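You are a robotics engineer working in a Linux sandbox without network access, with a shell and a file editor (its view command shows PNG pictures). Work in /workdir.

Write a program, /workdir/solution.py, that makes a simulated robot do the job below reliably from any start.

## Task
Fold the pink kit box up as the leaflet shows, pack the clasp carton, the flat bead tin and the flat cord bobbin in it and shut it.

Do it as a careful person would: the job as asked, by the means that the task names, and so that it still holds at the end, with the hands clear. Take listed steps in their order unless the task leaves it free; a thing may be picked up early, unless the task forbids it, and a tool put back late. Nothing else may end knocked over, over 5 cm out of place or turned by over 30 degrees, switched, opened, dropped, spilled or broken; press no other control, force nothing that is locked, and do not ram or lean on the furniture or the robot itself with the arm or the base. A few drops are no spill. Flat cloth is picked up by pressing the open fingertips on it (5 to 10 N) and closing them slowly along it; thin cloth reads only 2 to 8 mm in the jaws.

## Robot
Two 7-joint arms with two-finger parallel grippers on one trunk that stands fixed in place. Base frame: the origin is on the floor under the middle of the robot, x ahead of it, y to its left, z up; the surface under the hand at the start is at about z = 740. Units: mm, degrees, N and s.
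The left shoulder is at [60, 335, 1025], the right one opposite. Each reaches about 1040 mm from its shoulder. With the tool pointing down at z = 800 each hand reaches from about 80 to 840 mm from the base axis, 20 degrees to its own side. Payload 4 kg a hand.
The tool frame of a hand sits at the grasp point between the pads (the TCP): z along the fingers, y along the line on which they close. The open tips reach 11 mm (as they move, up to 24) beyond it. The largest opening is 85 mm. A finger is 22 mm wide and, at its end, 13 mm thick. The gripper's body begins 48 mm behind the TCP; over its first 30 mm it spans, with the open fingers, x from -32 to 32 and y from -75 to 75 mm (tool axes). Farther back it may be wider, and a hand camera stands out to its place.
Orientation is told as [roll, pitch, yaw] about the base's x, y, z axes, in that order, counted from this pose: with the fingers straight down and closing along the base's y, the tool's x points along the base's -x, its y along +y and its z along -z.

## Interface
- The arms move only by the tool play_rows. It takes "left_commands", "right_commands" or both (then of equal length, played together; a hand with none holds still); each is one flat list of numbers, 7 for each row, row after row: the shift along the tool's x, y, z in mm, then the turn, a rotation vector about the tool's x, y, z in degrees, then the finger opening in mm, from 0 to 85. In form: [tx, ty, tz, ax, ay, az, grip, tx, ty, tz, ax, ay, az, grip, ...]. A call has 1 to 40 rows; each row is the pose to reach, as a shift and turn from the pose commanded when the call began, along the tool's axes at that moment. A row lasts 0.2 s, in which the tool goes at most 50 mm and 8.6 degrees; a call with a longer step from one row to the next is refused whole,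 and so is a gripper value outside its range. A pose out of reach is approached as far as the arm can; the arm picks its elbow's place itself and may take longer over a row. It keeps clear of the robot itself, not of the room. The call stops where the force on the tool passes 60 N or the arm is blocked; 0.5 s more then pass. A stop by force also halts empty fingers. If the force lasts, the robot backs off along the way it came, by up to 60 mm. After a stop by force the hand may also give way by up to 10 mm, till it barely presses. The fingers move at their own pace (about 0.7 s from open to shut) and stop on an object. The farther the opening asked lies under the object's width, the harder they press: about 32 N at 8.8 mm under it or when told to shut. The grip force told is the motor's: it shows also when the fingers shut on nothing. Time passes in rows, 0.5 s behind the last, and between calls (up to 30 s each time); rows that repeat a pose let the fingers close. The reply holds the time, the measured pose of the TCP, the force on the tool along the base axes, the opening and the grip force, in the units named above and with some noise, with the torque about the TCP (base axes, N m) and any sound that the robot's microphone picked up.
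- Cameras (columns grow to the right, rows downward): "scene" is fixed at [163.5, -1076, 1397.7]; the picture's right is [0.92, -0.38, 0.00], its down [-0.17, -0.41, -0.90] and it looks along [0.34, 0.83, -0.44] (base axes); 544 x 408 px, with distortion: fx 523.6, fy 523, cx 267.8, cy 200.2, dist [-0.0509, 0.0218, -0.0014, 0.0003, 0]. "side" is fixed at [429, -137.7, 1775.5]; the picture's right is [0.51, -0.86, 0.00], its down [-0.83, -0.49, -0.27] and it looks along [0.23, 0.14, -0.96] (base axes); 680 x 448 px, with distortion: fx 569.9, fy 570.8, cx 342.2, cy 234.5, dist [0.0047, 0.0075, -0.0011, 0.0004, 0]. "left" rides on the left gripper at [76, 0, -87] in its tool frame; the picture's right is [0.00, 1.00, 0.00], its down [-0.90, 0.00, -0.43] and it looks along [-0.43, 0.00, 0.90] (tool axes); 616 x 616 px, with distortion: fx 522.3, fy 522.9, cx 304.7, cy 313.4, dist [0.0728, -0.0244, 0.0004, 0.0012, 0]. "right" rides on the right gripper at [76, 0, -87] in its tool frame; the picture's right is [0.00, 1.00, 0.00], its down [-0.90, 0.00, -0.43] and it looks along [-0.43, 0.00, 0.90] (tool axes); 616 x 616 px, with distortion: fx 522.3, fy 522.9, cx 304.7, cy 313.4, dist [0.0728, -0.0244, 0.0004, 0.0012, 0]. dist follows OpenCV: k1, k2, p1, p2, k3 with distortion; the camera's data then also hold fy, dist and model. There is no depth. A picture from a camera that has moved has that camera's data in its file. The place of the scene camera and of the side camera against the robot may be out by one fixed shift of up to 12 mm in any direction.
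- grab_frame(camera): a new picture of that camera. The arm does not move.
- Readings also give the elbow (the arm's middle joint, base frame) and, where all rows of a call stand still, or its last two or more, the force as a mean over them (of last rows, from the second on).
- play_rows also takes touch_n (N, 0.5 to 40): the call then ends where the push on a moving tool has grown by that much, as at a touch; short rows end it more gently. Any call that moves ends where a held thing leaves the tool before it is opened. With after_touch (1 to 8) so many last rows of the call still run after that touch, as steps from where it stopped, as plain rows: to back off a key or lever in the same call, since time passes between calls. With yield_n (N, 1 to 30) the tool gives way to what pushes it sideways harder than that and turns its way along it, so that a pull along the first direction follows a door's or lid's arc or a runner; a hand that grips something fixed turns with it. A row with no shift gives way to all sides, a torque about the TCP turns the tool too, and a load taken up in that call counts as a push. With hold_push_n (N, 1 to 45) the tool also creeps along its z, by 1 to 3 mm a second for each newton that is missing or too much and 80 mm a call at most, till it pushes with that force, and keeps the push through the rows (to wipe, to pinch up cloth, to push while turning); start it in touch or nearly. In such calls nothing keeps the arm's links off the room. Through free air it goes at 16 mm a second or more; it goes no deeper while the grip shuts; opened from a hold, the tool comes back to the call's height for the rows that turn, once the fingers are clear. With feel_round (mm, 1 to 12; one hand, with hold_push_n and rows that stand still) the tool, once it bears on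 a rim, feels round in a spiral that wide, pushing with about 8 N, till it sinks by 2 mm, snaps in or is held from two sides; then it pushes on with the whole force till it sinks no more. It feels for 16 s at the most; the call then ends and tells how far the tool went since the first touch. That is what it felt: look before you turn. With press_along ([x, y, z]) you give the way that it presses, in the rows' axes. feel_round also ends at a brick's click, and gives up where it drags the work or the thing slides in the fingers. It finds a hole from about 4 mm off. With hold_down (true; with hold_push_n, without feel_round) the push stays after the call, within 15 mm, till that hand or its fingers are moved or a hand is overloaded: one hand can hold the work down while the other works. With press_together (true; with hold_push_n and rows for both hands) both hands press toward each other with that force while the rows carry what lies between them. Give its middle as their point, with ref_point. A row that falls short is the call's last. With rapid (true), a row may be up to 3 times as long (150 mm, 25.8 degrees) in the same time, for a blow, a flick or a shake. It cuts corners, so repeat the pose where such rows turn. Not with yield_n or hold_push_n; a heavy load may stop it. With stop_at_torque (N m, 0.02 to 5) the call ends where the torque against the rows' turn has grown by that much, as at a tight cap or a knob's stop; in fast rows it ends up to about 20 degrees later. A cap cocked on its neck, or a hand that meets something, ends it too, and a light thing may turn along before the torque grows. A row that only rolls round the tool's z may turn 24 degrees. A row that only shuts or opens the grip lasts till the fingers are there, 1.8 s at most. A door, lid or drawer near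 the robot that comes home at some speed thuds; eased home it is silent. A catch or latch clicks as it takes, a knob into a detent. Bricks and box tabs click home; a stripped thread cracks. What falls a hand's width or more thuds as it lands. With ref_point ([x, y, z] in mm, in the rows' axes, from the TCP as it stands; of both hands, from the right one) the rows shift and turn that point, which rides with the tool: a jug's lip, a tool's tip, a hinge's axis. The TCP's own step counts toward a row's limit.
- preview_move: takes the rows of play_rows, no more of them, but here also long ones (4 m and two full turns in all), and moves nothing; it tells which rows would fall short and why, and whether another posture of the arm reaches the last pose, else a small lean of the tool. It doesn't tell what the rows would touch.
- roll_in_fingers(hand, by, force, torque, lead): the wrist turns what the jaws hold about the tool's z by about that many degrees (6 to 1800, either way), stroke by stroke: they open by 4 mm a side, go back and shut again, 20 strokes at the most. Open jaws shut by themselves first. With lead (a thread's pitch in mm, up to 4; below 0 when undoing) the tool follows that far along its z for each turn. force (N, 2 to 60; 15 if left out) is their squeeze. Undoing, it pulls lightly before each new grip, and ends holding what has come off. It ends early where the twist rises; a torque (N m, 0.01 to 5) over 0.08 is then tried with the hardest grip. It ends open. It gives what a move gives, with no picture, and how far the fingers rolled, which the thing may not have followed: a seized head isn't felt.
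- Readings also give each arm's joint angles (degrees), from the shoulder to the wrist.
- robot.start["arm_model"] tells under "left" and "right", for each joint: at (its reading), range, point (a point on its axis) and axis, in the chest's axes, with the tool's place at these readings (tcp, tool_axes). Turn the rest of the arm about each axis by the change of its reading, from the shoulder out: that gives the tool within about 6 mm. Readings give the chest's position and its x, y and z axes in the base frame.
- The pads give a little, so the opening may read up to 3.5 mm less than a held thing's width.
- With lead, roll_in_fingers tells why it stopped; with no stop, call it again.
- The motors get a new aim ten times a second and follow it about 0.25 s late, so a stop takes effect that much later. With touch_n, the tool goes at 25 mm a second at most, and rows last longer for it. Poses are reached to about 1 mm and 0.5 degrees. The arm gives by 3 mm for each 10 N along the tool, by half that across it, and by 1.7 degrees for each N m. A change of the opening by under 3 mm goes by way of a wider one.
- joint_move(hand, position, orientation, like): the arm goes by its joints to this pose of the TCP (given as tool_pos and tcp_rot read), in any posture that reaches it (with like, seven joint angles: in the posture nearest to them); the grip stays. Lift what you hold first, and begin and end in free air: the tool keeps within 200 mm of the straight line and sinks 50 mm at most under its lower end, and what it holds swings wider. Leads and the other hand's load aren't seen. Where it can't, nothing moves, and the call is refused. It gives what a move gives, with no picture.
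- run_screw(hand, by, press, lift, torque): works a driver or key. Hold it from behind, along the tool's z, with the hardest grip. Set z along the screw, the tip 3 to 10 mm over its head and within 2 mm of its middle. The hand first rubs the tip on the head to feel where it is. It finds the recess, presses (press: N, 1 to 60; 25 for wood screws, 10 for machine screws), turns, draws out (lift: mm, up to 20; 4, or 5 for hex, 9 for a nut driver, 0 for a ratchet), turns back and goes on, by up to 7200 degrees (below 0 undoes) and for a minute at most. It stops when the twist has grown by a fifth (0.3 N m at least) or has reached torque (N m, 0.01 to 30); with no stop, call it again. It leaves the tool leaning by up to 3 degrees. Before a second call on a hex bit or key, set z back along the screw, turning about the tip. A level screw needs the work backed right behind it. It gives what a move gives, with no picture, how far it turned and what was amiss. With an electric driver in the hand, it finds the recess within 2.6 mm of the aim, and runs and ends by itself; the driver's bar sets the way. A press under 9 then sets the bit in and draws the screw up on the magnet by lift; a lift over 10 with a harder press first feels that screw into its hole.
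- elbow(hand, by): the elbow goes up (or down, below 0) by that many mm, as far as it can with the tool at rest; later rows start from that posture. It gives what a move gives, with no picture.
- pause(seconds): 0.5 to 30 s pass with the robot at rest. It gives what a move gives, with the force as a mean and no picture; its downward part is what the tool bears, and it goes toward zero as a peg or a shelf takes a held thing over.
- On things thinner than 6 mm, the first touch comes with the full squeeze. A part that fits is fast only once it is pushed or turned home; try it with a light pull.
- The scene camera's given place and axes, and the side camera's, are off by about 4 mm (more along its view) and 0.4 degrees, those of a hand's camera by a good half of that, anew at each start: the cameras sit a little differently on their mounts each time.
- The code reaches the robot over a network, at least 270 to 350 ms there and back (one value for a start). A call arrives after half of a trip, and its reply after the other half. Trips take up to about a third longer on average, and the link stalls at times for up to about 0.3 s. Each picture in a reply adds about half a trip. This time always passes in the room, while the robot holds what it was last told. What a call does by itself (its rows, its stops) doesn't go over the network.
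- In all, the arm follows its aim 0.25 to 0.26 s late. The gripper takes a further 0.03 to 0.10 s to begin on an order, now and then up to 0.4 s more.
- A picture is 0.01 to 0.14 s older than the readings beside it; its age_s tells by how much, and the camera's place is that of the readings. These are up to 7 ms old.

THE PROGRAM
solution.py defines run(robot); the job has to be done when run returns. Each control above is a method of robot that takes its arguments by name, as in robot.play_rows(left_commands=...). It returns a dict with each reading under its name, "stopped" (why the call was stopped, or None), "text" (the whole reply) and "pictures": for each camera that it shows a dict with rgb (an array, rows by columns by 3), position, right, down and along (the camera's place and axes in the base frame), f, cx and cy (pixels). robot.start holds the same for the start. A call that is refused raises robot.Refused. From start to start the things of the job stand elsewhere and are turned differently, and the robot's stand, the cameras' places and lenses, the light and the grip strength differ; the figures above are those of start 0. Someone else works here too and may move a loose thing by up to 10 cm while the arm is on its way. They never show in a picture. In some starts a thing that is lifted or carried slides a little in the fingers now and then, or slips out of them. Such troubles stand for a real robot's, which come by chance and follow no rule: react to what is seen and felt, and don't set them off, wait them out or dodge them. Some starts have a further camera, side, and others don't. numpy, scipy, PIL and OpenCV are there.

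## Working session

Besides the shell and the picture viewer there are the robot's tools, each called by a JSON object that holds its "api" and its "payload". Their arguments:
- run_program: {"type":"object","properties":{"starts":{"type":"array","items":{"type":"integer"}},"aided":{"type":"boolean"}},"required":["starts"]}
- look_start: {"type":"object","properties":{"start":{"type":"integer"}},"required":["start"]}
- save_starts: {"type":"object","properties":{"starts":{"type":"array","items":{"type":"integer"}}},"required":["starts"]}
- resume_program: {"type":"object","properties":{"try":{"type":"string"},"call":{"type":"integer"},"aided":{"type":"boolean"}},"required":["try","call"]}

Start 0 reads:
time: 0.0
left_tool_pos: [517.8, 164.9, 982.8]
left_tcp_rot: [0.0, 0.0, 0.0]
left_ft_force: [0.1, -1.1, -0.4]
left_moment: [-0.02, -0.03, 0.0]
left_grip_width: 84.9
left_gripper_force: 0.1
left_joint angles: [-5.2, 33.2, -42.0, 81.9, 22.5, 73.5, 141.5]
left_elbow: [285.3, 359.4, 1381.4]
right_tool_pos: [512.9, -278.8, 1021.8]
right_tcp_rot: [0.0, -0.1, 0.0]
right_ft_force: [0.2, 0.1, 0.8]
right_moment: [0.01, 0.01, 0.02]
right_grip_width: 85.0
right_gripper_force: 0.0
right_joint angles: [-29.3, 33.1, -60.4, 83.0, 28.8, 80.4, 148.2]
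right_elbow: [251.7, -449.9, 1381.2]
chest position: [0.1, 0.1, 1024.8]
chest axes: [[1.0, 0.0, 0.0], [0.0, 1.0, 0.0], [0.0, 0.0, 1.0]]
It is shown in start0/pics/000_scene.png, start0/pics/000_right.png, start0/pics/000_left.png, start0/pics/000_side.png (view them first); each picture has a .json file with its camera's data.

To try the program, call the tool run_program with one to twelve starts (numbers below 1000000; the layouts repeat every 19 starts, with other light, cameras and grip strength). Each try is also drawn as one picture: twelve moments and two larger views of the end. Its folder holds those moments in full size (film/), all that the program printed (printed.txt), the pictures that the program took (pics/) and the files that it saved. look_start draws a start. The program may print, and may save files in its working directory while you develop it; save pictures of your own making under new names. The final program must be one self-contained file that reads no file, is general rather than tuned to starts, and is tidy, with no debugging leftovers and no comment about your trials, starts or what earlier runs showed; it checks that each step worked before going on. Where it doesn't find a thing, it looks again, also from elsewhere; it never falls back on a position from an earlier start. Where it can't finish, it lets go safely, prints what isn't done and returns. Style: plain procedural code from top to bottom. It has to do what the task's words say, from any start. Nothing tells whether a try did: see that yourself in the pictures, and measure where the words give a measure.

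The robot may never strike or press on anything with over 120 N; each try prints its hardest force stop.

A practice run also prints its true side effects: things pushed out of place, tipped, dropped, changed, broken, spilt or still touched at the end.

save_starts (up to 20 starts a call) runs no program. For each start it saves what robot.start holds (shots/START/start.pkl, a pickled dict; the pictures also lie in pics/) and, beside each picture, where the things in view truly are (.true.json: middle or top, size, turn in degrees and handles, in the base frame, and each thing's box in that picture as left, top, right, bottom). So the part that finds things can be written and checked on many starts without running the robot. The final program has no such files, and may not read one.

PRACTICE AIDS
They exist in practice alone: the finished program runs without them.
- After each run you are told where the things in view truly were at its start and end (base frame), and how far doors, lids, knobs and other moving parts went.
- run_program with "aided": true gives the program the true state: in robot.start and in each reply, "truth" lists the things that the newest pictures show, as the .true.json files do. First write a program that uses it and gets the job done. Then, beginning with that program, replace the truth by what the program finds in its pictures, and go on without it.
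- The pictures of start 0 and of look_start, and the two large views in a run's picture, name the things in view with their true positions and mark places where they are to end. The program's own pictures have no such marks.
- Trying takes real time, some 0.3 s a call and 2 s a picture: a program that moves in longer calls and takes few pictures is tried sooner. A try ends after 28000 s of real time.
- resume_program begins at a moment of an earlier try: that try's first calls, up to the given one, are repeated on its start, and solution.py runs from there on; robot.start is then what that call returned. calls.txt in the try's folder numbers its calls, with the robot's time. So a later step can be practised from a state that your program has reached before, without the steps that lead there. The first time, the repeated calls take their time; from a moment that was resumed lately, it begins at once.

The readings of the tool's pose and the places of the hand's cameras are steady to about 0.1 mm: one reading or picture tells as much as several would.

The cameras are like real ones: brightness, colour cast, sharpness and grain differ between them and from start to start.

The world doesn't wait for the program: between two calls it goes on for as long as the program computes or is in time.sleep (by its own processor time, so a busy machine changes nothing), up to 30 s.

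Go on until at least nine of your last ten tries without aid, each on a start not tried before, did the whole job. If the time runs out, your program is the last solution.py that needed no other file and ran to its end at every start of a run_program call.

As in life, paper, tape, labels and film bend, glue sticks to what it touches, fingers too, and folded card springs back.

```bash
cd /workdir; ls -laR . | head -50; nproc; free -g; python3 -V
```

```text
.:
total 16
drwxr-xr-x  4 agent agent 4096 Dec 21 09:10 .
drwxr-xr-x 22 root  root  4096 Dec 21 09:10 ..
drwxr-xr-x  2 agent agent 4096 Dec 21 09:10 pics
drwxr-xr-x  3 agent agent 4096 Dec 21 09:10 start0

./pics:
total 8
drwxr-xr-x 2 agent agent 4096 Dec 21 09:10 .
drwxr-xr-x 4 agent agent 4096 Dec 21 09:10 ..

./start0:
total 12
drwxr-xr-x 3 agent agent 4096 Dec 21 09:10 .
drwxr-xr-x 4 agent agent 4096 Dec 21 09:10 ..
drwxr-xr-x 2 agent agent 4096 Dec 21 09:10 pics

./start0/pics:
total 1524
drwxr-xr-x 2 agent agent   4096 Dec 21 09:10 .
drwxr-xr-x 3 agent agent   4096 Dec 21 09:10 ..
-rw-r--r-- 1 agent agent    266 Jan  1  1970 000_left.json
-rw-r--r-- 1 agent agent 432673 Jan  1  1970 000_left.png
-rw-r--r-- 1 agent agent    271 Jan  1  1970 000_right.json
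-rw-r--r-- 1 agent agent 392147 Jan  1  1970 000_right.png
-rw-r--r-- 1 agent agent    272 Jan  1  1970 000_scene.json
-rw-r--r-- 1 agent agent 300832 Jan  1  1970 000_scene.png
-rw-r--r-- 1 agent agent    274 Jan  1  1970 000_side.json
-rw-r--r-- 1 agent agent 405304 Jan  1  1970 000_side.png
2
               total        used        free      shared  buff/cache   available
Mem:               3           0           3           0           0           3
Swap:              0           0           0
Python 3.13.15
```

View /workdir/start0/pics/000_scene.png

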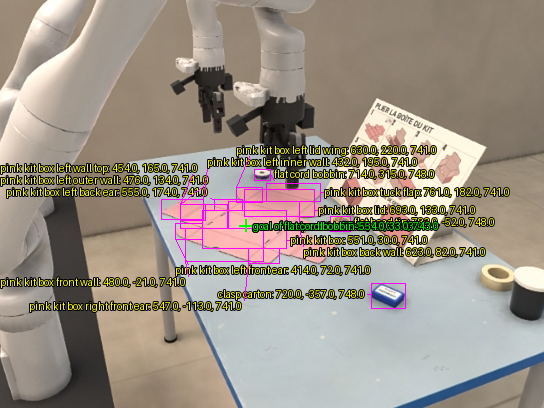

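View /workdir/start0/pics/000_right.png

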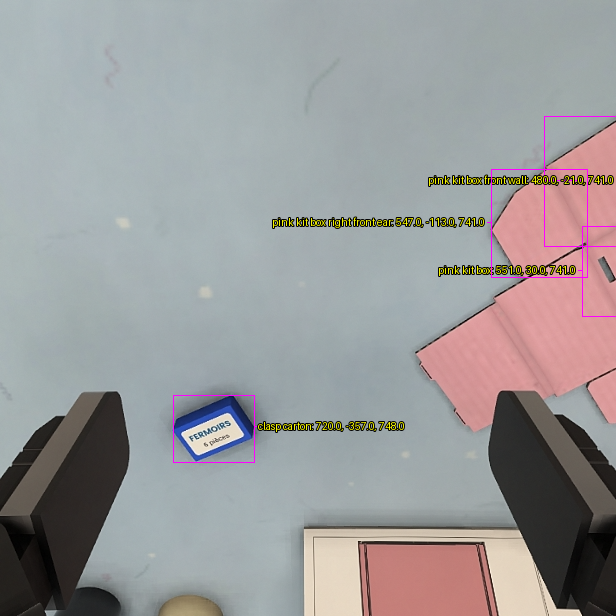

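View /workdir/start0/pics/000_left.png

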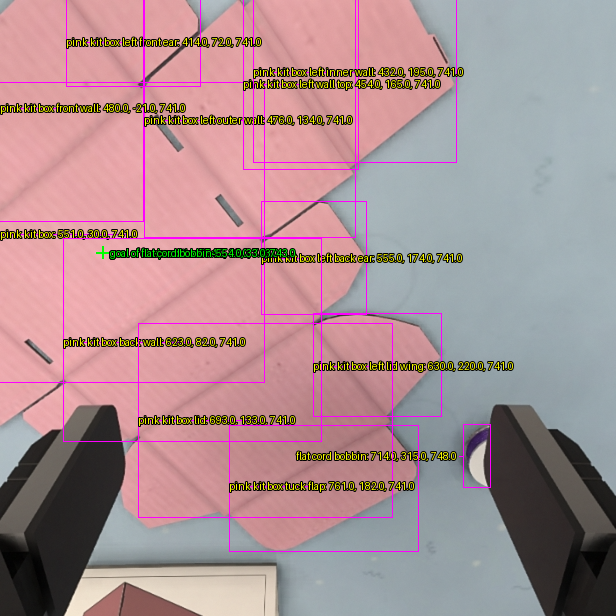

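View /workdir/start0/pics/000_side.png

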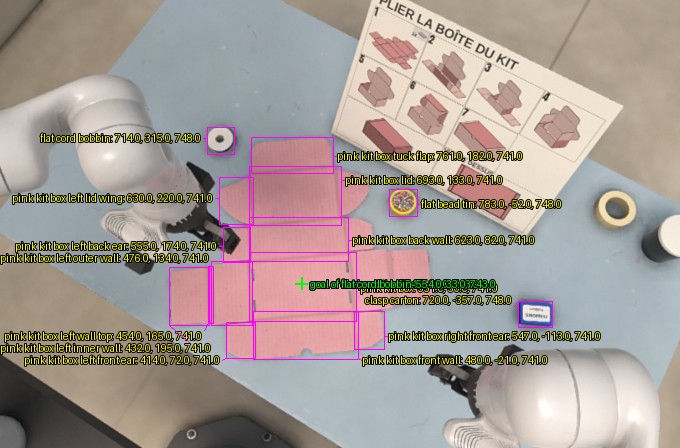

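{"api": "save_starts", "payload": {"starts": [0,1,2,3,4,5,6,7,8,9,10,11,12,13,14,15,16,17,18]}}

```text
shots/0: start.pkl, pics/000_scene.true.json, pics/000_right.true.json, pics/000_left.true.json, pics/000_side.true.json
shots/1: start.pkl, pics/000_scene.true.json, pics/000_right.true.json, pics/000_left.true.json, pics/000_side.true.json
shots/2: start.pkl, pics/000_scene.true.json, pics/000_right.true.json, pics/000_left.true.json, pics/000_side.true.json
shots/3: start.pkl, pics/000_scene.true.json, pics/000_right.true.json, pics/000_left.true.json, pics/000_side.true.json
shots/4: start.pkl, pics/000_scene.true.json, pics/000_right.true.json, pics/000_left.true.json, pics/000_side.true.json
shots/5: start.pkl, pics/000_scene.true.json, pics/000_right.true.json, pics/000_left.true.json, pics/000_side.true.json
shots/6: start.pkl, pics/000_scene.true.json, pics/000_right.true.json, pics/000_left.true.json, pics/000_side.true.json
shots/7: start.pkl, pics/000_scene.true.json, pics/000_right.true.json, pics/000_left.true.json, pics/000_side.true.json
shots/8: start.pkl, pics/000_scene.true.json, pics/000_right.true.json, pics/000_left.true.json, pics/000_side.true.json
shots/9: start.pkl, pics/000_scene.true.json, pics/000_right.true.json, pics/000_left.true.json, pics/000_side.true.json
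shots/10: start.pkl, pics/000_scene.true.json, pics/000_right.true.json, pics/000_left.true.json, pics/000_side.true.json
shots/11: start.pkl, pics/000_scene.true.json, pics/000_right.true.json, pics/000_left.true.json, pics/000_side.true.json
shots/12: start.pkl, pics/000_scene.true.json, pics/000_right.true.json, pics/000_left.true.json, pics/000_side.true.json
shots/13: start.pkl, pics/000_scene.true.json, pics/000_right.true.json, pics/000_left.true.json, pics/000_side.true.json
shots/14: start.pkl, pics/000_scene.true.json, pics/000_right.true.json, pics/000_left.true.json, pics/000_side.true.json
shots/15: start.pkl, pics/000_scene.true.json, pics/000_right.true.json, pics/000_left.true.json, pics/000_side.true.json
shots/16: start.pkl, pics/000_scene.true.json, pics/000_right.true.json, pics/000_left.true.json, pics/000_side.true.json
shots/17: start.pkl, pics/000_scene.true.json, pics/000_right.true.json, pics/000_left.true.json, pics/000_side.true.json
shots/18: start.pkl, pics/000_scene.true.json, pics/000_right.true.json, pics/000_left.true.json, pics/000_side.true.json
```

```bash
cd /workdir; cat start0/pics/*.json; ls; python3 -c "import cv2, scipy, numpy; print(cv2.__version__, scipy.__version__, numpy.__version__)"; pip list 2>/dev/null
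```

```text
{"position": [442.8, 164.6, 1069.2], "right": [0.0001, 1.0, 0.001], "down": [0.9028, -0.0005, 0.43], "along": [0.43, 0.0008, -0.9028], "f": 522.3, "cx": 304.7, "cy": 313.4, "fy": 522.9, "dist": [0.0728, -0.0244, 0.0004, 0.0012, 0], "model": "radial", "age_s": 0.026}{"position": [438.2, -278.2, 1109.3], "right": [0.0007, 1.0, 0.0011], "down": [0.9023, -0.001, 0.4311], "along": [0.4311, 0.0006, -0.9023], "f": 522.3, "cx": 304.7, "cy": 313.4, "fy": 522.9, "dist": [0.0728, -0.0244, 0.0004, 0.0012, 0], "model": "radial", "age_s": 0.022}{"position": [163.5, -1076.0, 1397.7], "right": [0.9237, -0.383, 0.0], "down": [-0.17, -0.41, -0.8961], "along": [0.3432, 0.8278, -0.4439], "f": 523.6, "cx": 267.8, "cy": 200.2, "fy": 523.0, "dist": [-0.0509, 0.0218, -0.0014, 0.0003, 0], "model": "radial", "age_s": 0.033}{"position": [429.0, -137.7, 1775.5], "right": [0.5064, -0.8623, 0.0], "down": [-0.8309, -0.4879, -0.2676], "along": [0.2307, 0.1355, -0.9635], "f": 569.9, "cx": 342.2, "cy": 234.5, "fy": 570.8, "dist": [0.0047, 0.0075, -0.0011, 0.0004, 0], "model": "radial", "age_s": 0.02}pics
shots
start0
4.12.0 1.16.1 2.3.5
```

```bash
cd /workdir; ls -la shots/0 shots/0/pics; cat shots/0/pics/000_side.true.json; python3 -c "
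import pickle
s=pickle.load(open('shots/0/start.pkl','rb'))
for k,v in s.items():
    if k=='pictures':
        for c,p in v.items(): print(c,{a:(b if a!='rgb' else b.shape) for a,b in p.items()})
    else: print(k,repr(v))
"
```

```text
shots/0:
total 3784
drwxr-xr-x  3 agent agent    4096 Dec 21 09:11 .
drwxr-xr-x 21 agent agent    4096 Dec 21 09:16 ..
drwxr-xr-x  2 agent agent    4096 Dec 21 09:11 pics
-rw-r--r--  1 agent agent 3861949 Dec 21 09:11 start.pkl

shots/0/pics:
total 1524
drwxr-xr-x 2 agent agent   4096 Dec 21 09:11 .
drwxr-xr-x 3 agent agent   4096 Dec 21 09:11 ..
-rw-r--r-- 1 agent agent    266 Jan  1  1970 000_left.json
-rw-r--r-- 1 agent agent 426108 Jan  1  1970 000_left.png
-rw-r--r-- 1 agent agent   3316 Jan  1  1970 000_left.true.json
-rw-r--r-- 1 agent agent    271 Jan  1  1970 000_right.json
-rw-r--r-- 1 agent agent 410444 Jan  1  1970 000_right.png
-rw-r--r-- 1 agent agent   3093 Jan  1  1970 000_right.true.json
-rw-r--r-- 1 agent agent    272 Jan  1  1970 000_scene.json
-rw-r--r-- 1 agent agent 285706 Jan  1  1970 000_scene.png
-rw-r--r-- 1 agent agent   3412 Jan  1  1970 000_scene.true.json
-rw-r--r-- 1 agent agent    274 Jan  1  1970 000_side.json
-rw-r--r-- 1 agent agent 388930 Jan  1  1970 000_side.png
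-rw-r--r-- 1 agent agent   3412 Jan  1  1970 000_side.true.json
{"time_s": 0.0, "things": [{"name": "pink kit box", "centre": [551.0, 30.0, 741.0], "size": [186.0, 108.0, 3.0], "yaw": -54.0, "tilt": 0, "foot_top_z": [740.0, 743.0], "box": [249, 252, 356, 321]}, {"name": "clasp carton", "centre": [720.0, -357.0, 748.0], "size": [56.0, 38.0, 16.0], "yaw": 116.0, "tilt": 0, "foot_top_z": [740.0, 756.0], "box": [518, 301, 552, 327]}, {"name": "pink kit box inside", "top": [554.0, 33.0, 743.0], "size": [142.0, 81.0], "yaw": -54.0}, {"name": "flat bead tin", "centre": [783.0, -52.0, 748.0], "size": [50.0, 50.0, 16.0], "yaw": 27.0, "tilt": 0, "foot_top_z": [740.0, 756.0], "box": [389, 189, 417, 216]}, {"name": "flat cord bobbin", "centre": [714.0, 315.0, 748.0], "size": [50.0, 50.0, 16.0], "yaw": 113.0, "tilt": 0, "foot_top_z": [740.0, 756.0], "box": [207, 127, 234, 154]}, {"name": "pink kit box left back ear", "centre": [555.0, 174.0, 741.0], "handles": [[541.0, 186.0, 741.0]], "moves": "turns", "axis": [0.81, 0.59, 0.0], "pivot": [571.0, 155.0, 741.0], "now": 0.0, "shut_open": [90.0, 0.0], "box": [223, 227, 250, 262]}, {"name": "pink kit box left outer wall", "centre": [476.0, 134.0, 741.0], "moves": "turns", "axis": [0.81, 0.59, 0.0], "pivot": [497.0, 106.0, 741.0], "now": -0.0, "shut_open": [90.0, 0.0], "box": [211, 261, 252, 325]}, {"name": "pink kit box left wall top", "centre": [454.0, 165.0, 741.0], "moves": "turns", "axis": [0.81, 0.59, 0.0], "pivot": [456.0, 162.0, 741.0], "now": 0.0, "shut_open": [90.0, 0.0], "box": [208, 266, 213, 323]}, {"name": "pink kit box left inner wall", "centre": [432.0, 195.0, 741.0], "handles": [[417.0, 216.0, 741.0]], "moves": "turns", "axis": [0.81, 0.59, 0.0], "pivot": [452.0, 167.0, 741.0], "now": 0.0, "shut_open": [90.0, 0.0], "box":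 [169, 267, 209, 325]}, {"name": "pink kit box left lid wing", "centre": [630.0, 220.0, 741.0], "handles": [[623.0, 247.0, 741.0]], "moves": "turns", "axis": [0.81, 0.59, 0.0], "pivot": [644.0, 199.0, 741.0], "now": 0.0, "shut_open": [90.0, 0.0], "box": [219, 177, 253, 224]}, {"name": "pink kit box back wall", "centre": [623.0, 82.0, 741.0], "moves": "turns", "axis": [0.59, -0.81, 0.0], "pivot": [595.0, 62.0, 741.0], "now": -0.0, "shut_open": [90.0, 0.0], "box": [249, 217, 348, 261]}, {"name": "pink kit box left front ear", "centre": [414.0, 72.0, 741.0], "handles": [[406.0, 88.0, 741.0]], "moves": "turns", "axis": [0.81, 0.59, 0.0], "pivot": [426.0, 51.0, 741.0], "now": -0.0, "shut_open": [90.0, 0.0], "box": [226, 322, 255, 358]}, {"name": "pink kit box lid", "centre": [693.0, 133.0, 741.0], "moves": "turns", "axis": [0.59, -0.81, 0.0], "pivot": [651.0, 102.0, 741.0], "now": -0.0, "shut_open": [90.0, 0.0], "box": [249, 166, 341, 225]}, {"name": "pink kit box front wall", "centre": [480.0, -21.0, 741.0], "moves": "turns", "axis": [-0.59, 0.81, 0.0], "pivot": [507.0, -1.0, 741.0], "now": 0.0, "shut_open": [90.0, 0.0], "box": [253, 311, 358, 359]}, {"name": "pink kit box right front ear", "centre": [547.0, -113.0, 741.0], "handles": [[561.0, -125.0, 741.0]], "moves": "turns", "axis": [-0.81, -0.59, 0.0], "pivot": [531.0, -95.0, 741.0], "now": -0.0, "shut_open": [90.0, 0.0], "box": [354, 311, 384, 349]}, {"name": "pink kit box tuck flap", "centre": [761.0, 182.0, 741.0], "handles": [[780.0, 195.0, 741.0]], "moves": "turns", "axis": [0.59, -0.81, 0.0], "pivot": [736.0, 164.0, 741.0], "now": -0.0, "shut_open": [90.0, 0.0], "box": [251, 137, 333, 173]}]}stopped None
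text 'time: 0.0\nleft_tool_pos: [517.8, 164.9, 982.8]\nleft_tcp_rot: [0.0, 0.0, 0.0]\nleft_ft_force: [0.1, -1.1, -0.4]\nleft_moment: [-0.02, -0.03, 0.0]\nleft_grip_width: 84.9\nleft_gripper_force: 0.1\nleft_joint angles: [-5.2, 33.2, -42.0, 81.9, 22.5, 73.5, 141.5]\nleft_elbow: [285.3, 359.4, 1381.4]\nright_tool_pos: [512.9, -278.8, 1021.8]\nright_tcp_rot: [0.0, -0.1, 0.0]\nright_ft_force: [0.2, 0.1, 0.8]\nright_moment: [0.01, 0.01, 0.02]\nright_grip_width: 85.0\nright_gripper_force: 0.0\nright_joint angles: [-29.3, 33.1, -60.4, 83.0, 28.8, 80.4, 148.2]\nright_elbow: [251.7, -449.9, 1381.2]\nchest position: [0.1, 0.1, 1024.8]\nchest axes: [[1.0, 0.0, 0.0], [0.0, 1.0, 0.0], [0.0, 0.0, 1.0]]'
time 0.0
left_tool_pos [517.8, 164.9, 982.8]
left_tcp_rot [0.0, 0.0, 0.0]
left_ft_force [0.1, -1.1, -0.4]
left_moment [-0.02, -0.03, 0.0]
left_grip_width 84.9
left_gripper_force 0.1
left_joint angles [-5.2, 33.2, -42.0, 81.9, 22.5, 73.5, 141.5]
left_elbow [285.3, 359.4, 1381.4]
right_tool_pos [512.9, -278.8, 1021.8]
right_tcp_rot [0.0, -0.1, 0.0]
right_ft_force [0.2, 0.1, 0.8]
right_moment [0.01, 0.01, 0.02]
right_grip_width 85.0
right_gripper_force 0.0
right_joint angles [-29.3, 33.1, -60.4, 83.0, 28.8, 80.4, 148.2]
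right_elbow [251.7, -449.9, 1381.2]
chest position [0.1, 0.1, 1024.8]
chest axes [[1.0, 0.0, 0.0], [0.0, 1.0, 0.0], [0.0, 0.0, 1.0]]
scene {'position': array([  163.5, -1076. ,  1397.7]), 'right': array([ 0.9237, -0.383 ,  0.    ]), 'down': array([-0.17  , -0.41  , -0.8961]), 'along': array([ 0.3432,  0.8278, -0.4439]), 'f': 523.6, 'cx': 267.8, 'cy': 200.2, 'fy': 523.0, 'dist': array([-0.0509,  0.0218, -0.0014,  0.0003,  0.    ]), 'model': 'radial', 'age_s': 0.033, 'rgb': (408, 544, 3)}
right {'position': array([ 438.2, -278.2, 1109.3]), 'right': array([7.0e-04, 1.0e+00, 1.1e-03]), 'down': array([ 0.9023, -0.001 ,  0.4311]), 'along': array([ 4.311e-01,  6.000e-04, -9.023e-01]), 'f': 522.3, 'cx': 304.7, 'cy': 313.4, 'fy': 522.9, 'dist': array([ 0.0728, -0.0244,  0.0004,  0.0012,  0.    ]), 'model': 'radial', 'age_s': 0.022, 'rgb': (616, 616, 3)}
left {'position': array([ 442.8,  164.6, 1069.2]), 'right': array([1.e-04, 1.e+00, 1.e-03]), 'down': array([ 9.028e-01, -5.000e-04,  4.300e-01]), 'along': array([ 4.300e-01,  8.000e-04, -9.028e-01]), 'f': 522.3, 'cx': 304.7, 'cy': 313.4, 'fy': 522.9, 'dist': array([ 0.0728, -0.0244,  0.0004,  0.0012,  0.    ]), 'model': 'radial', 'age_s': 0.026, 'rgb': (616, 616, 3)}
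side {'position': array([ 429. , -137.7, 1775.5]), 'right': array([ 0.5064, -0.8623,  0.    ]), 'down': array([-0.8309, -0.4879, -0.2676]), 'along': array([ 0.2307,  0.1355, -0.9635]), 'f': 569.9, 'cx': 342.2, 'cy': 234.5, 'fy': 570.8, 'dist': array([ 0.0047,  0.0075, -0.0011,  0.0004,  0.    ]), 'model': 'radial', 'age_s': 0.02, 'rgb': (448, 680, 3)}
arm_model {'left': {'at': [-5.23, 33.18, -41.99, 81.86, 22.45, 73.48, 141.53], 'range': [[-175.0, 175.0], [-126.0, 126.0], [-175.0, 175.0], [2.0, 145.0], [-175.0, 175.0], [-117.0, 117.0], [-175.0, 175.0]], 'point': [[60.0, 330.0, -128.4], [59.5, 335.4, 0.0], [173.6, 352.2, 176.1], [285.1, 357.6, 354.5], [438.5, 228.3, 297.6], [517.9, 165.0, 267.5], [517.8, 164.8, 100.0]], 'axis': [[0.0, 0.0, -1.0], [-0.0911, 0.9958, 0.0], [0.545, 0.0499, 0.837], [0.4899, 0.7912, -0.3661], [0.7507, -0.5964, -0.2842], [0.622, 0.783, 0.0001], [0.0002, 0.0, -1.0]], 'slides': [False, False, False, False, False, False, False], 'tcp': [517.8, 164.8, -42.0], 'tool_axes': [[-1.0, 0.0, -0.0002], [0.0, 1.0, 0.0], [0.0002, 0.0, -1.0]]}, 'right': {'at': [-29.29, 33.05, -60.42, 83.03, 28.77, 80.39, 148.18], 'range': [[-175.0, 175.0], [-126.0, 126.0], [-175.0, 175.0], [2.0, 145.0], [-175.0, 175.0], [-117.0, 117.0], [-175.0, 175.0]], 'point': [[60.0, -330.0, -128.4], [57.4, -334.7, 0.0], [154.3, -396.4, 176.3], [251.9, -447.5, 355.7], [424.1, -334.2, 324.2], [512.8, -279.0, 306.7], [512.9, -278.8, 139.2]], 'axis': [[0.0, 0.0, 1.0], [0.4893, 0.8721, 0.0], [-0.4756, 0.2669, -0.8382], [-0.3942, 0.7872, 0.4743], [-0.8383, -0.5195, 0.1655], [-0.5269, 0.8499, -0.0004], [-0.0014, -0.0004, 1.0]], 'slides': [False, False, False, False, False, False, False], 'tcp': [513.1, -278.8, -2.8], 'tool_axes': [[-1.0, 0.0005, -0.0014], [0.0005, 1.0, 0.0004], [0.0014, 0.0004,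 -1.0]]}}
```

```bash
cd /workdir; cat > sum.py <<'E'
import json,glob,pickle
for s in range(19):
    T={}
    for f in glob.glob(f'shots/{s}/pics/*.true.json'):
        for t in json.load(open(f))['things']: T[t['name']]=t
    st=pickle.load(open(f'shots/{s}/start.pkl','rb'))
    print(s,list(st['pictures']),st['left_tool_pos'],st['right_tool_pos'],st['chest position'],st['chest axes'][0])
    for n,t in T.items():
        if 'size' in t: print('    ',n,t.get('centre',t.get('top')),t['size'],t['yaw'])
    print('    ',[n.replace('pink kit box ','') for n in T if 'size' not in T[n]])
E
python3 sum.py
python3 -c "
from PIL import Image
import glob
W=Image.new('RGB',(544*4,408*5))
for s in range(19):
    W.paste(Image.open(f'shots/{s}/pics/000_scene.png'),(544*(s%4),408*(s//4)))
W.save('pics/scenes.png')
"
```

```text
0 ['scene', 'right', 'left', 'side'] [517.8, 164.9, 982.8] [512.9, -278.8, 1021.8] [0.1, 0.1, 1024.8] [1.0, 0.0, 0.0]
     pink kit box [551.0, 30.0, 741.0] [186.0, 108.0, 3.0] -54.0
     clasp carton [720.0, -357.0, 748.0] [56.0, 38.0, 16.0] 116.0
     pink kit box inside [554.0, 33.0, 743.0] [142.0, 81.0] -54.0
     flat bead tin [783.0, -52.0, 748.0] [50.0, 50.0, 16.0] 27.0
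     flat cord bobbin [714.0, 315.0, 748.0] [50.0, 50.0, 16.0] 113.0
     ['left back ear', 'left outer wall', 'left wall top', 'left inner wall', 'left lid wing', 'back wall', 'left front ear', 'lid', 'front wall', 'right front ear', 'tuck flap']
1 ['scene', 'right', 'left', 'side'] [514.9, 173.3, 987.6] [450.6, -304.0, 1069.7] [-0.0, -0.1, 1024.8] [1.0, -0.0002, 0.0]
     pink kit box [501.0, -43.0, 741.0] [186.0, 108.0, 3.0] -77.0
     clasp carton [748.0, -319.0, 748.0] [56.0, 38.0, 16.0] -55.0
     pink kit box inside [505.0, -42.0, 743.0] [142.0, 81.0] -77.0
     flat bead tin [666.0, -213.0, 748.0] [50.0, 50.0, 16.0] -24.0
     flat cord bobbin [580.0, 248.0, 748.0] [50.0, 50.0, 16.0] -78.0
     ['left inner wall', 'left wall top', 'left back ear', 'left outer wall', 'left lid wing', 'left front ear', 'back wall', 'lid', 'right inner wall', 'right front ear', 'right wall top']
2 ['scene', 'right', 'left', 'side'] [526.2, 136.1, 1016.9] [482.6, -249.8, 1009.5] [-0.0, -0.1, 1024.9] [1.0, 0.0, 0.0]
     pink kit box [406.0, 30.0, 741.0] [186.0, 108.0, 3.0] -127.0
     clasp carton [641.0, -303.0, 748.0] [56.0, 38.0, 16.0] -119.0
     pink kit box inside [409.0, 28.0, 743.0] [142.0, 81.0] -127.0
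     flat bead tin [475.0, -295.0, 748.0] [50.0, 50.0, 16.0] 73.0
     flat cord bobbin [518.0, 296.0, 748.0] [50.0, 50.0, 16.0] -6.0
     ['left wall top', 'left outer wall', 'left inner wall', 'right lid wing', 'left back ear', 'left front ear', 'right back ear', 'left lid wing', 'tuck flap', 'back wall', 'lid']
3 ['scene', 'right', 'left', 'side'] [449.5, 96.8, 1043.1] [522.8, -400.0, 1043.3] [0.0, -0.0, 1024.7] [1.0, -0.0002, 0.0]
     pink kit box [418.0, -125.0, 741.0] [186.0, 108.0, 3.0] -80.0
     clasp carton [596.0, -345.0, 748.0] [56.0, 38.0, 16.0] 156.0
     pink kit box inside [422.0, -125.0, 743.0] [142.0, 81.0] -80.0
     flat bead tin [709.0, -220.0, 748.0] [50.0, 50.0, 16.0] -113.0
     flat cord bobbin [576.0, 147.0, 748.0] [50.0, 50.0, 16.0] 82.0
     ['left inner wall', 'left wall top', 'left back ear', 'right inner wall', 'left outer wall', 'right wall top', 'left lid wing', 'right outer wall', 'right back ear', 'left front ear', 'back wall']
4 ['scene', 'right', 'left', 'side'] [504.3, 202.6, 1039.0] [483.5, -247.9, 1023.7] [-0.0, -0.1, 1024.7] [1.0, 0.0, 0.0]
     pink kit box [451.0, 54.0, 741.0] [186.0, 108.0, 3.0] -82.0
     clasp carton [778.0, -283.0, 748.0] [56.0, 38.0, 16.0] 3.0
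     pink kit box inside [455.0, 54.0, 743.0] [142.0, 81.0] -82.0
     flat bead tin [603.0, -129.0, 748.0] [50.0, 50.0, 16.0] 0.0
     flat cord bobbin [658.0, 294.0, 748.0] [50.0, 50.0, 16.0] 162.0
     ['left back ear', 'right inner wall', 'left outer wall', 'left wall top', 'left inner wall', 'right wall top', 'left lid wing', 'back wall', 'right outer wall', 'left front ear', 'lid']
5 ['scene', 'right', 'left', 'side'] [552.0, 298.1, 983.9] [496.7, -220.9, 1065.7] [0.1, -0.1, 1024.6] [1.0, -0.0002, 0.0]
     pink kit box [481.0, 94.0, 741.0] [186.0, 108.0, 3.0] -92.0
     clasp carton [715.0, -235.0, 748.0] [56.0, 38.0, 16.0] 102.0
     pink kit box inside [485.0, 93.0, 743.0] [142.0, 81.0] -92.0
     flat bead tin [611.0, -175.0, 748.0] [50.0, 50.0, 16.0] 90.0
     flat cord bobbin [755.0, 236.0, 748.0] [50.0, 50.0, 16.0] -169.0
     ['left inner wall', 'left wall top', 'left back ear', 'left outer wall', 'left lid wing', 'left front ear', 'back wall', 'lid', 'right inner wall', 'front wall', 'right wall top']
6 ['scene', 'right', 'left', 'side'] [453.2, 78.2, 1079.9] [518.6, -352.8, 1016.3] [0.1, -0.1, 1024.8] [1.0, -0.0002, 0.0]
     pink kit box [466.0, -117.0, 741.0] [186.0, 108.0, 3.0] -72.0
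     clasp carton [642.0, -368.0, 748.0] [56.0, 38.0, 16.0] -39.0
     pink kit box inside [470.0, -115.0, 743.0] [142.0, 81.0] -72.0
     flat bead tin [664.0, -226.0, 748.0] [50.0, 50.0, 16.0] -46.0
     flat cord bobbin [674.0, 368.0, 748.0] [50.0, 50.0, 16.0] 26.0
     ['right inner wall', 'right wall top', 'right outer wall', 'right front ear', 'right back ear', 'left inner wall', 'left wall top', 'left outer wall', 'left back ear', 'right lid wing', 'left lid wing']
7 ['scene', 'right', 'left', 'side'] [450.0, 94.5, 1046.2] [475.4, -263.3, 1034.0] [0.1, -0.0, 1024.8] [1.0, -0.0002, 0.0]
     pink kit box [588.0, 13.0, 741.0] [186.0, 108.0, 3.0] -121.0
     clasp carton [737.0, -338.0, 748.0] [56.0, 38.0, 16.0] 85.0
     pink kit box inside [592.0, 11.0, 743.0] [142.0, 81.0] -121.0
     flat bead tin [610.0, -256.0, 748.0] [50.0, 50.0, 16.0] -35.0
     flat cord bobbin [802.0, 137.0, 748.0] [50.0, 50.0, 16.0] -24.0
     ['right inner wall', 'front wall', 'right wall top', 'right front ear', 'left front ear', 'right outer wall', 'right back ear', 'left outer wall', 'right lid wing', 'left wall top', 'back wall']
8 ['scene', 'right', 'left', 'side'] [501.0, 210.1, 994.1] [518.4, -255.7, 1010.5] [-0.0, -0.2, 1024.8] [1.0, 0.0, 0.0]
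     pink kit box [535.0, -21.0, 741.0] [186.0, 108.0, 3.0] -72.0
     clasp carton [824.0, -261.0, 748.0] [56.0, 38.0, 16.0] -53.0
     pink kit box inside [539.0, -20.0, 743.0] [142.0, 81.0] -72.0
     flat bead tin [572.0, -312.0, 748.0] [50.0, 50.0, 16.0] 43.0
     flat cord bobbin [659.0, 308.0, 748.0] [50.0, 50.0, 16.0] -132.0
     ['left inner wall', 'left wall top', 'left outer wall', 'left back ear', 'right inner wall', 'right wall top', 'right front ear', 'right outer wall', 'left front ear', 'left lid wing', 'right back ear']
9 ['scene', 'right', 'left', 'side'] [437.4, 141.8, 1058.9] [420.7, -185.4, 1077.4] [0.0, 0.0, 1024.7] [1.0, -0.0002, 0.0]
     pink kit box [585.0, 52.0, 741.0] [186.0, 108.0, 3.0] -110.0
     clasp carton [801.0, -266.0, 748.0] [56.0, 38.0, 16.0] 17.0
     pink kit box inside [589.0, 50.0, 743.0] [142.0, 81.0] -110.0
     flat bead tin [632.0, -271.0, 748.0] [50.0, 50.0, 16.0] -167.0
     flat cord bobbin [802.0, 279.0, 748.0] [50.0, 50.0, 16.0] -94.0
     ['front wall', 'left front ear', 'right inner wall', 'right front ear', 'right wall top', 'left outer wall', 'right outer wall', 'left wall top', 'left inner wall', 'right back ear', 'back wall']
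10 ['scene', 'right', 'left', 'side'] [518.7, 162.1, 1039.2] [415.2, -197.5, 1074.6] [-0.1, -0.2, 1024.5] [1.0, -0.0002, 0.0]
     pink kit box [467.0, -32.0, 741.0] [186.0, 108.0, 3.0] -80.0
     clasp carton [636.0, -222.0, 748.0] [56.0, 38.0, 16.0] 5.0
     pink kit box inside [471.0, -32.0, 743.0] [142.0, 81.0] -80.0
     flat bead tin [599.0, -291.0, 748.0] [50.0, 50.0, 16.0] 12.0
     flat cord bobbin [584.0, 289.0, 748.0] [50.0, 50.0, 16.0] -66.0
     ['left back ear', 'left wall top', 'left inner wall', 'left outer wall', 'left lid wing', 'right front ear', 'right wall top', 'right outer wall', 'right inner wall', 'back wall', 'left front ear']
11 ['scene', 'right', 'left', 'side'] [512.3, 181.4, 973.0] [507.8, -283.2, 980.5] [-0.1, 0.1, 1024.9] [1.0, 0.0, 0.0]
     pink kit box [526.0, -34.0, 741.0] [186.0, 108.0, 3.0] -85.0
     clasp carton [757.0, -361.0, 748.0] [56.0, 38.0, 16.0] -117.0
     pink kit box inside [530.0, -34.0, 743.0] [142.0, 81.0] -85.0
     flat bead tin [673.0, -277.0, 748.0] [50.0, 50.0, 16.0] -118.0
     flat cord bobbin [698.0, 255.0, 748.0] [50.0, 50.0, 16.0] -175.0
     ['left inner wall', 'left wall top', 'right inner wall', 'left outer wall', 'right wall top', 'left back ear', 'left front ear', 'right outer wall', 'right front ear', 'right back ear', 'left lid wing']
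12 ['scene', 'right', 'left', 'side'] [451.4, 87.0, 1039.4] [446.9, -440.1, 1034.7] [0.0, -0.2, 1024.8] [1.0, 0.0, 0.0]
     pink kit box [454.0, -139.0, 741.0] [186.0, 108.0, 3.0] -91.0
     clasp carton [753.0, -335.0, 748.0] [56.0, 38.0, 16.0] 72.0
     pink kit box inside [458.0, -139.0, 743.0] [142.0, 81.0] -91.0
     flat bead tin [609.0, -382.0, 748.0] [50.0, 50.0, 16.0] -41.0
     flat cord bobbin [644.0, 102.0, 748.0] [50.0, 50.0, 16.0] -70.0
     ['left inner wall', 'left wall top', 'right inner wall', 'left outer wall', 'right wall top', 'left front ear', 'left back ear', 'right outer wall', 'right front ear', 'right back ear', 'left lid wing']
13 ['scene', 'right', 'left', 'side'] [511.7, 182.6, 985.7] [474.2, -266.1, 1064.7] [-0.1, -0.0, 1024.8] [1.0, -0.0002, 0.0]
     pink kit box [500.0, 36.0, 741.0] [186.0, 108.0, 3.0] -86.0
     clasp carton [644.0, -313.0, 748.0] [56.0, 38.0, 16.0] -121.0
     pink kit box inside [504.0, 36.0, 743.0] [142.0, 81.0] -86.0
     flat bead tin [766.0, -217.0, 748.0] [50.0, 50.0, 16.0] -59.0
     flat cord bobbin [590.0, 268.0, 748.0] [50.0, 50.0, 16.0] -104.0
     ['left outer wall', 'left wall top', 'left inner wall', 'left back ear', 'left front ear', 'left lid wing', 'back wall', 'front wall', 'lid', 'right inner wall', 'right wall top']
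14 ['scene', 'right', 'left', 'side'] [481.5, 384.2, 1014.5] [459.0, -587.9, 1068.1] [0.1, 0.0, 1024.8] [1.0, 0.0, 0.0]
     pink kit box [469.0, 133.0, 741.0] [186.0, 108.0, 3.0] -99.0
     clasp carton [546.0, -122.0, 748.0] [56.0, 38.0, 16.0] -19.0
     pink kit box inside [473.0, 133.0, 743.0] [142.0, 81.0] -99.0
     flat bead tin [685.0, -89.0, 748.0] [50.0, 50.0, 16.0] -177.0
     flat cord bobbin [691.0, 421.0, 748.0] [50.0, 50.0, 16.0] -62.0
     ['left inner wall', 'left wall top', 'left outer wall', 'left front ear', 'left back ear', 'left lid wing', 'front wall', 'back wall', 'lid']
15 ['scene', 'right', 'left', 'side'] [483.9, 247.0, 985.6] [417.1, -193.8, 1074.6] [-0.1, -0.2, 1024.8] [1.0, -0.0002, 0.0]
     pink kit box [546.0, -5.0, 741.0] [186.0, 108.0, 3.0] 55.0
     clasp carton [707.0, -230.0, 748.0] [56.0, 38.0, 16.0] 85.0
     pink kit box inside [543.0, -3.0, 743.0] [142.0, 81.0] 55.0
     flat bead tin [702.0, -77.0, 748.0] [50.0, 50.0, 16.0] -75.0
     flat cord bobbin [671.0, 327.0, 748.0] [50.0, 50.0, 16.0] 160.0
     ['right lid wing', 'right back ear', 'lid', 'tuck flap', 'right wall top', 'right inner wall', 'right outer wall', 'back wall', 'left inner wall', 'left wall top', 'left outer wall']
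16 ['scene', 'right', 'left', 'side'] [513.7, 177.0, 1037.5] [418.9, -189.4, 1078.7] [-0.1, 0.0, 1024.6] [1.0, 0.0, 0.0]
     pink kit box [500.0, -37.0, 741.0] [186.0, 108.0, 3.0] -99.0
     clasp carton [594.0, -298.0, 748.0] [56.0, 38.0, 16.0] 12.0
     pink kit box inside [504.0, -38.0, 743.0] [142.0, 81.0] -99.0
     flat bead tin [768.0, -211.0, 748.0] [50.0, 50.0, 16.0] 147.0
     flat cord bobbin [697.0, 232.0, 748.0] [50.0, 50.0, 16.0] -42.0
     ['left inner wall', 'left wall top', 'left outer wall', 'left front ear', 'left back ear', 'right wall top', 'right front ear', 'right outer wall', 'right inner wall', 'left lid wing', 'right back ear']
17 ['scene', 'right', 'left', 'side'] [424.0, 178.3, 1064.5] [482.2, -250.8, 999.0] [0.1, -0.1, 1024.9] [1.0, 0.0, 0.0]
     pink kit box [427.0, 39.0, 741.0] [186.0, 108.0, 3.0] -53.0
     clasp carton [690.0, -198.0, 748.0] [56.0, 38.0, 16.0] -89.0
     pink kit box inside [431.0, 41.0, 743.0] [142.0, 81.0] -53.0
     flat bead tin [506.0, -265.0, 748.0] [50.0, 50.0, 16.0] -148.0
     flat cord bobbin [565.0, 328.0, 748.0] [50.0, 50.0, 16.0] -174.0
     ['right inner wall', 'right front ear', 'right wall top', 'right outer wall', 'left back ear', 'left outer wall', 'left lid wing', 'left wall top', 'back wall', 'left inner wall', 'lid']
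18 ['scene', 'right', 'left', 'side'] [510.2, 186.4, 1015.9] [446.7, -309.7, 1072.0] [0.1, -0.0, 1024.7] [1.0, -0.0002, 0.0]
     pink kit box [464.0, -50.0, 741.0] [186.0, 108.0, 3.0] -88.0
     clasp carton [706.0, -337.0, 748.0] [56.0, 38.0, 16.0] 125.0
     pink kit box inside [468.0, -49.0, 743.0] [142.0, 81.0] -88.0
     flat bead tin [619.0, -238.0, 748.0] [50.0, 50.0, 16.0] -6.0
     flat cord bobbin [652.0, 243.0, 748.0] [50.0, 50.0, 16.0] 74.0
     ['left inner wall', 'left wall top', 'left outer wall', 'left back ear', 'left lid wing', 'left front ear', 'right inner wall', 'right wall top', 'right outer wall', 'back wall', 'right front ear']
```

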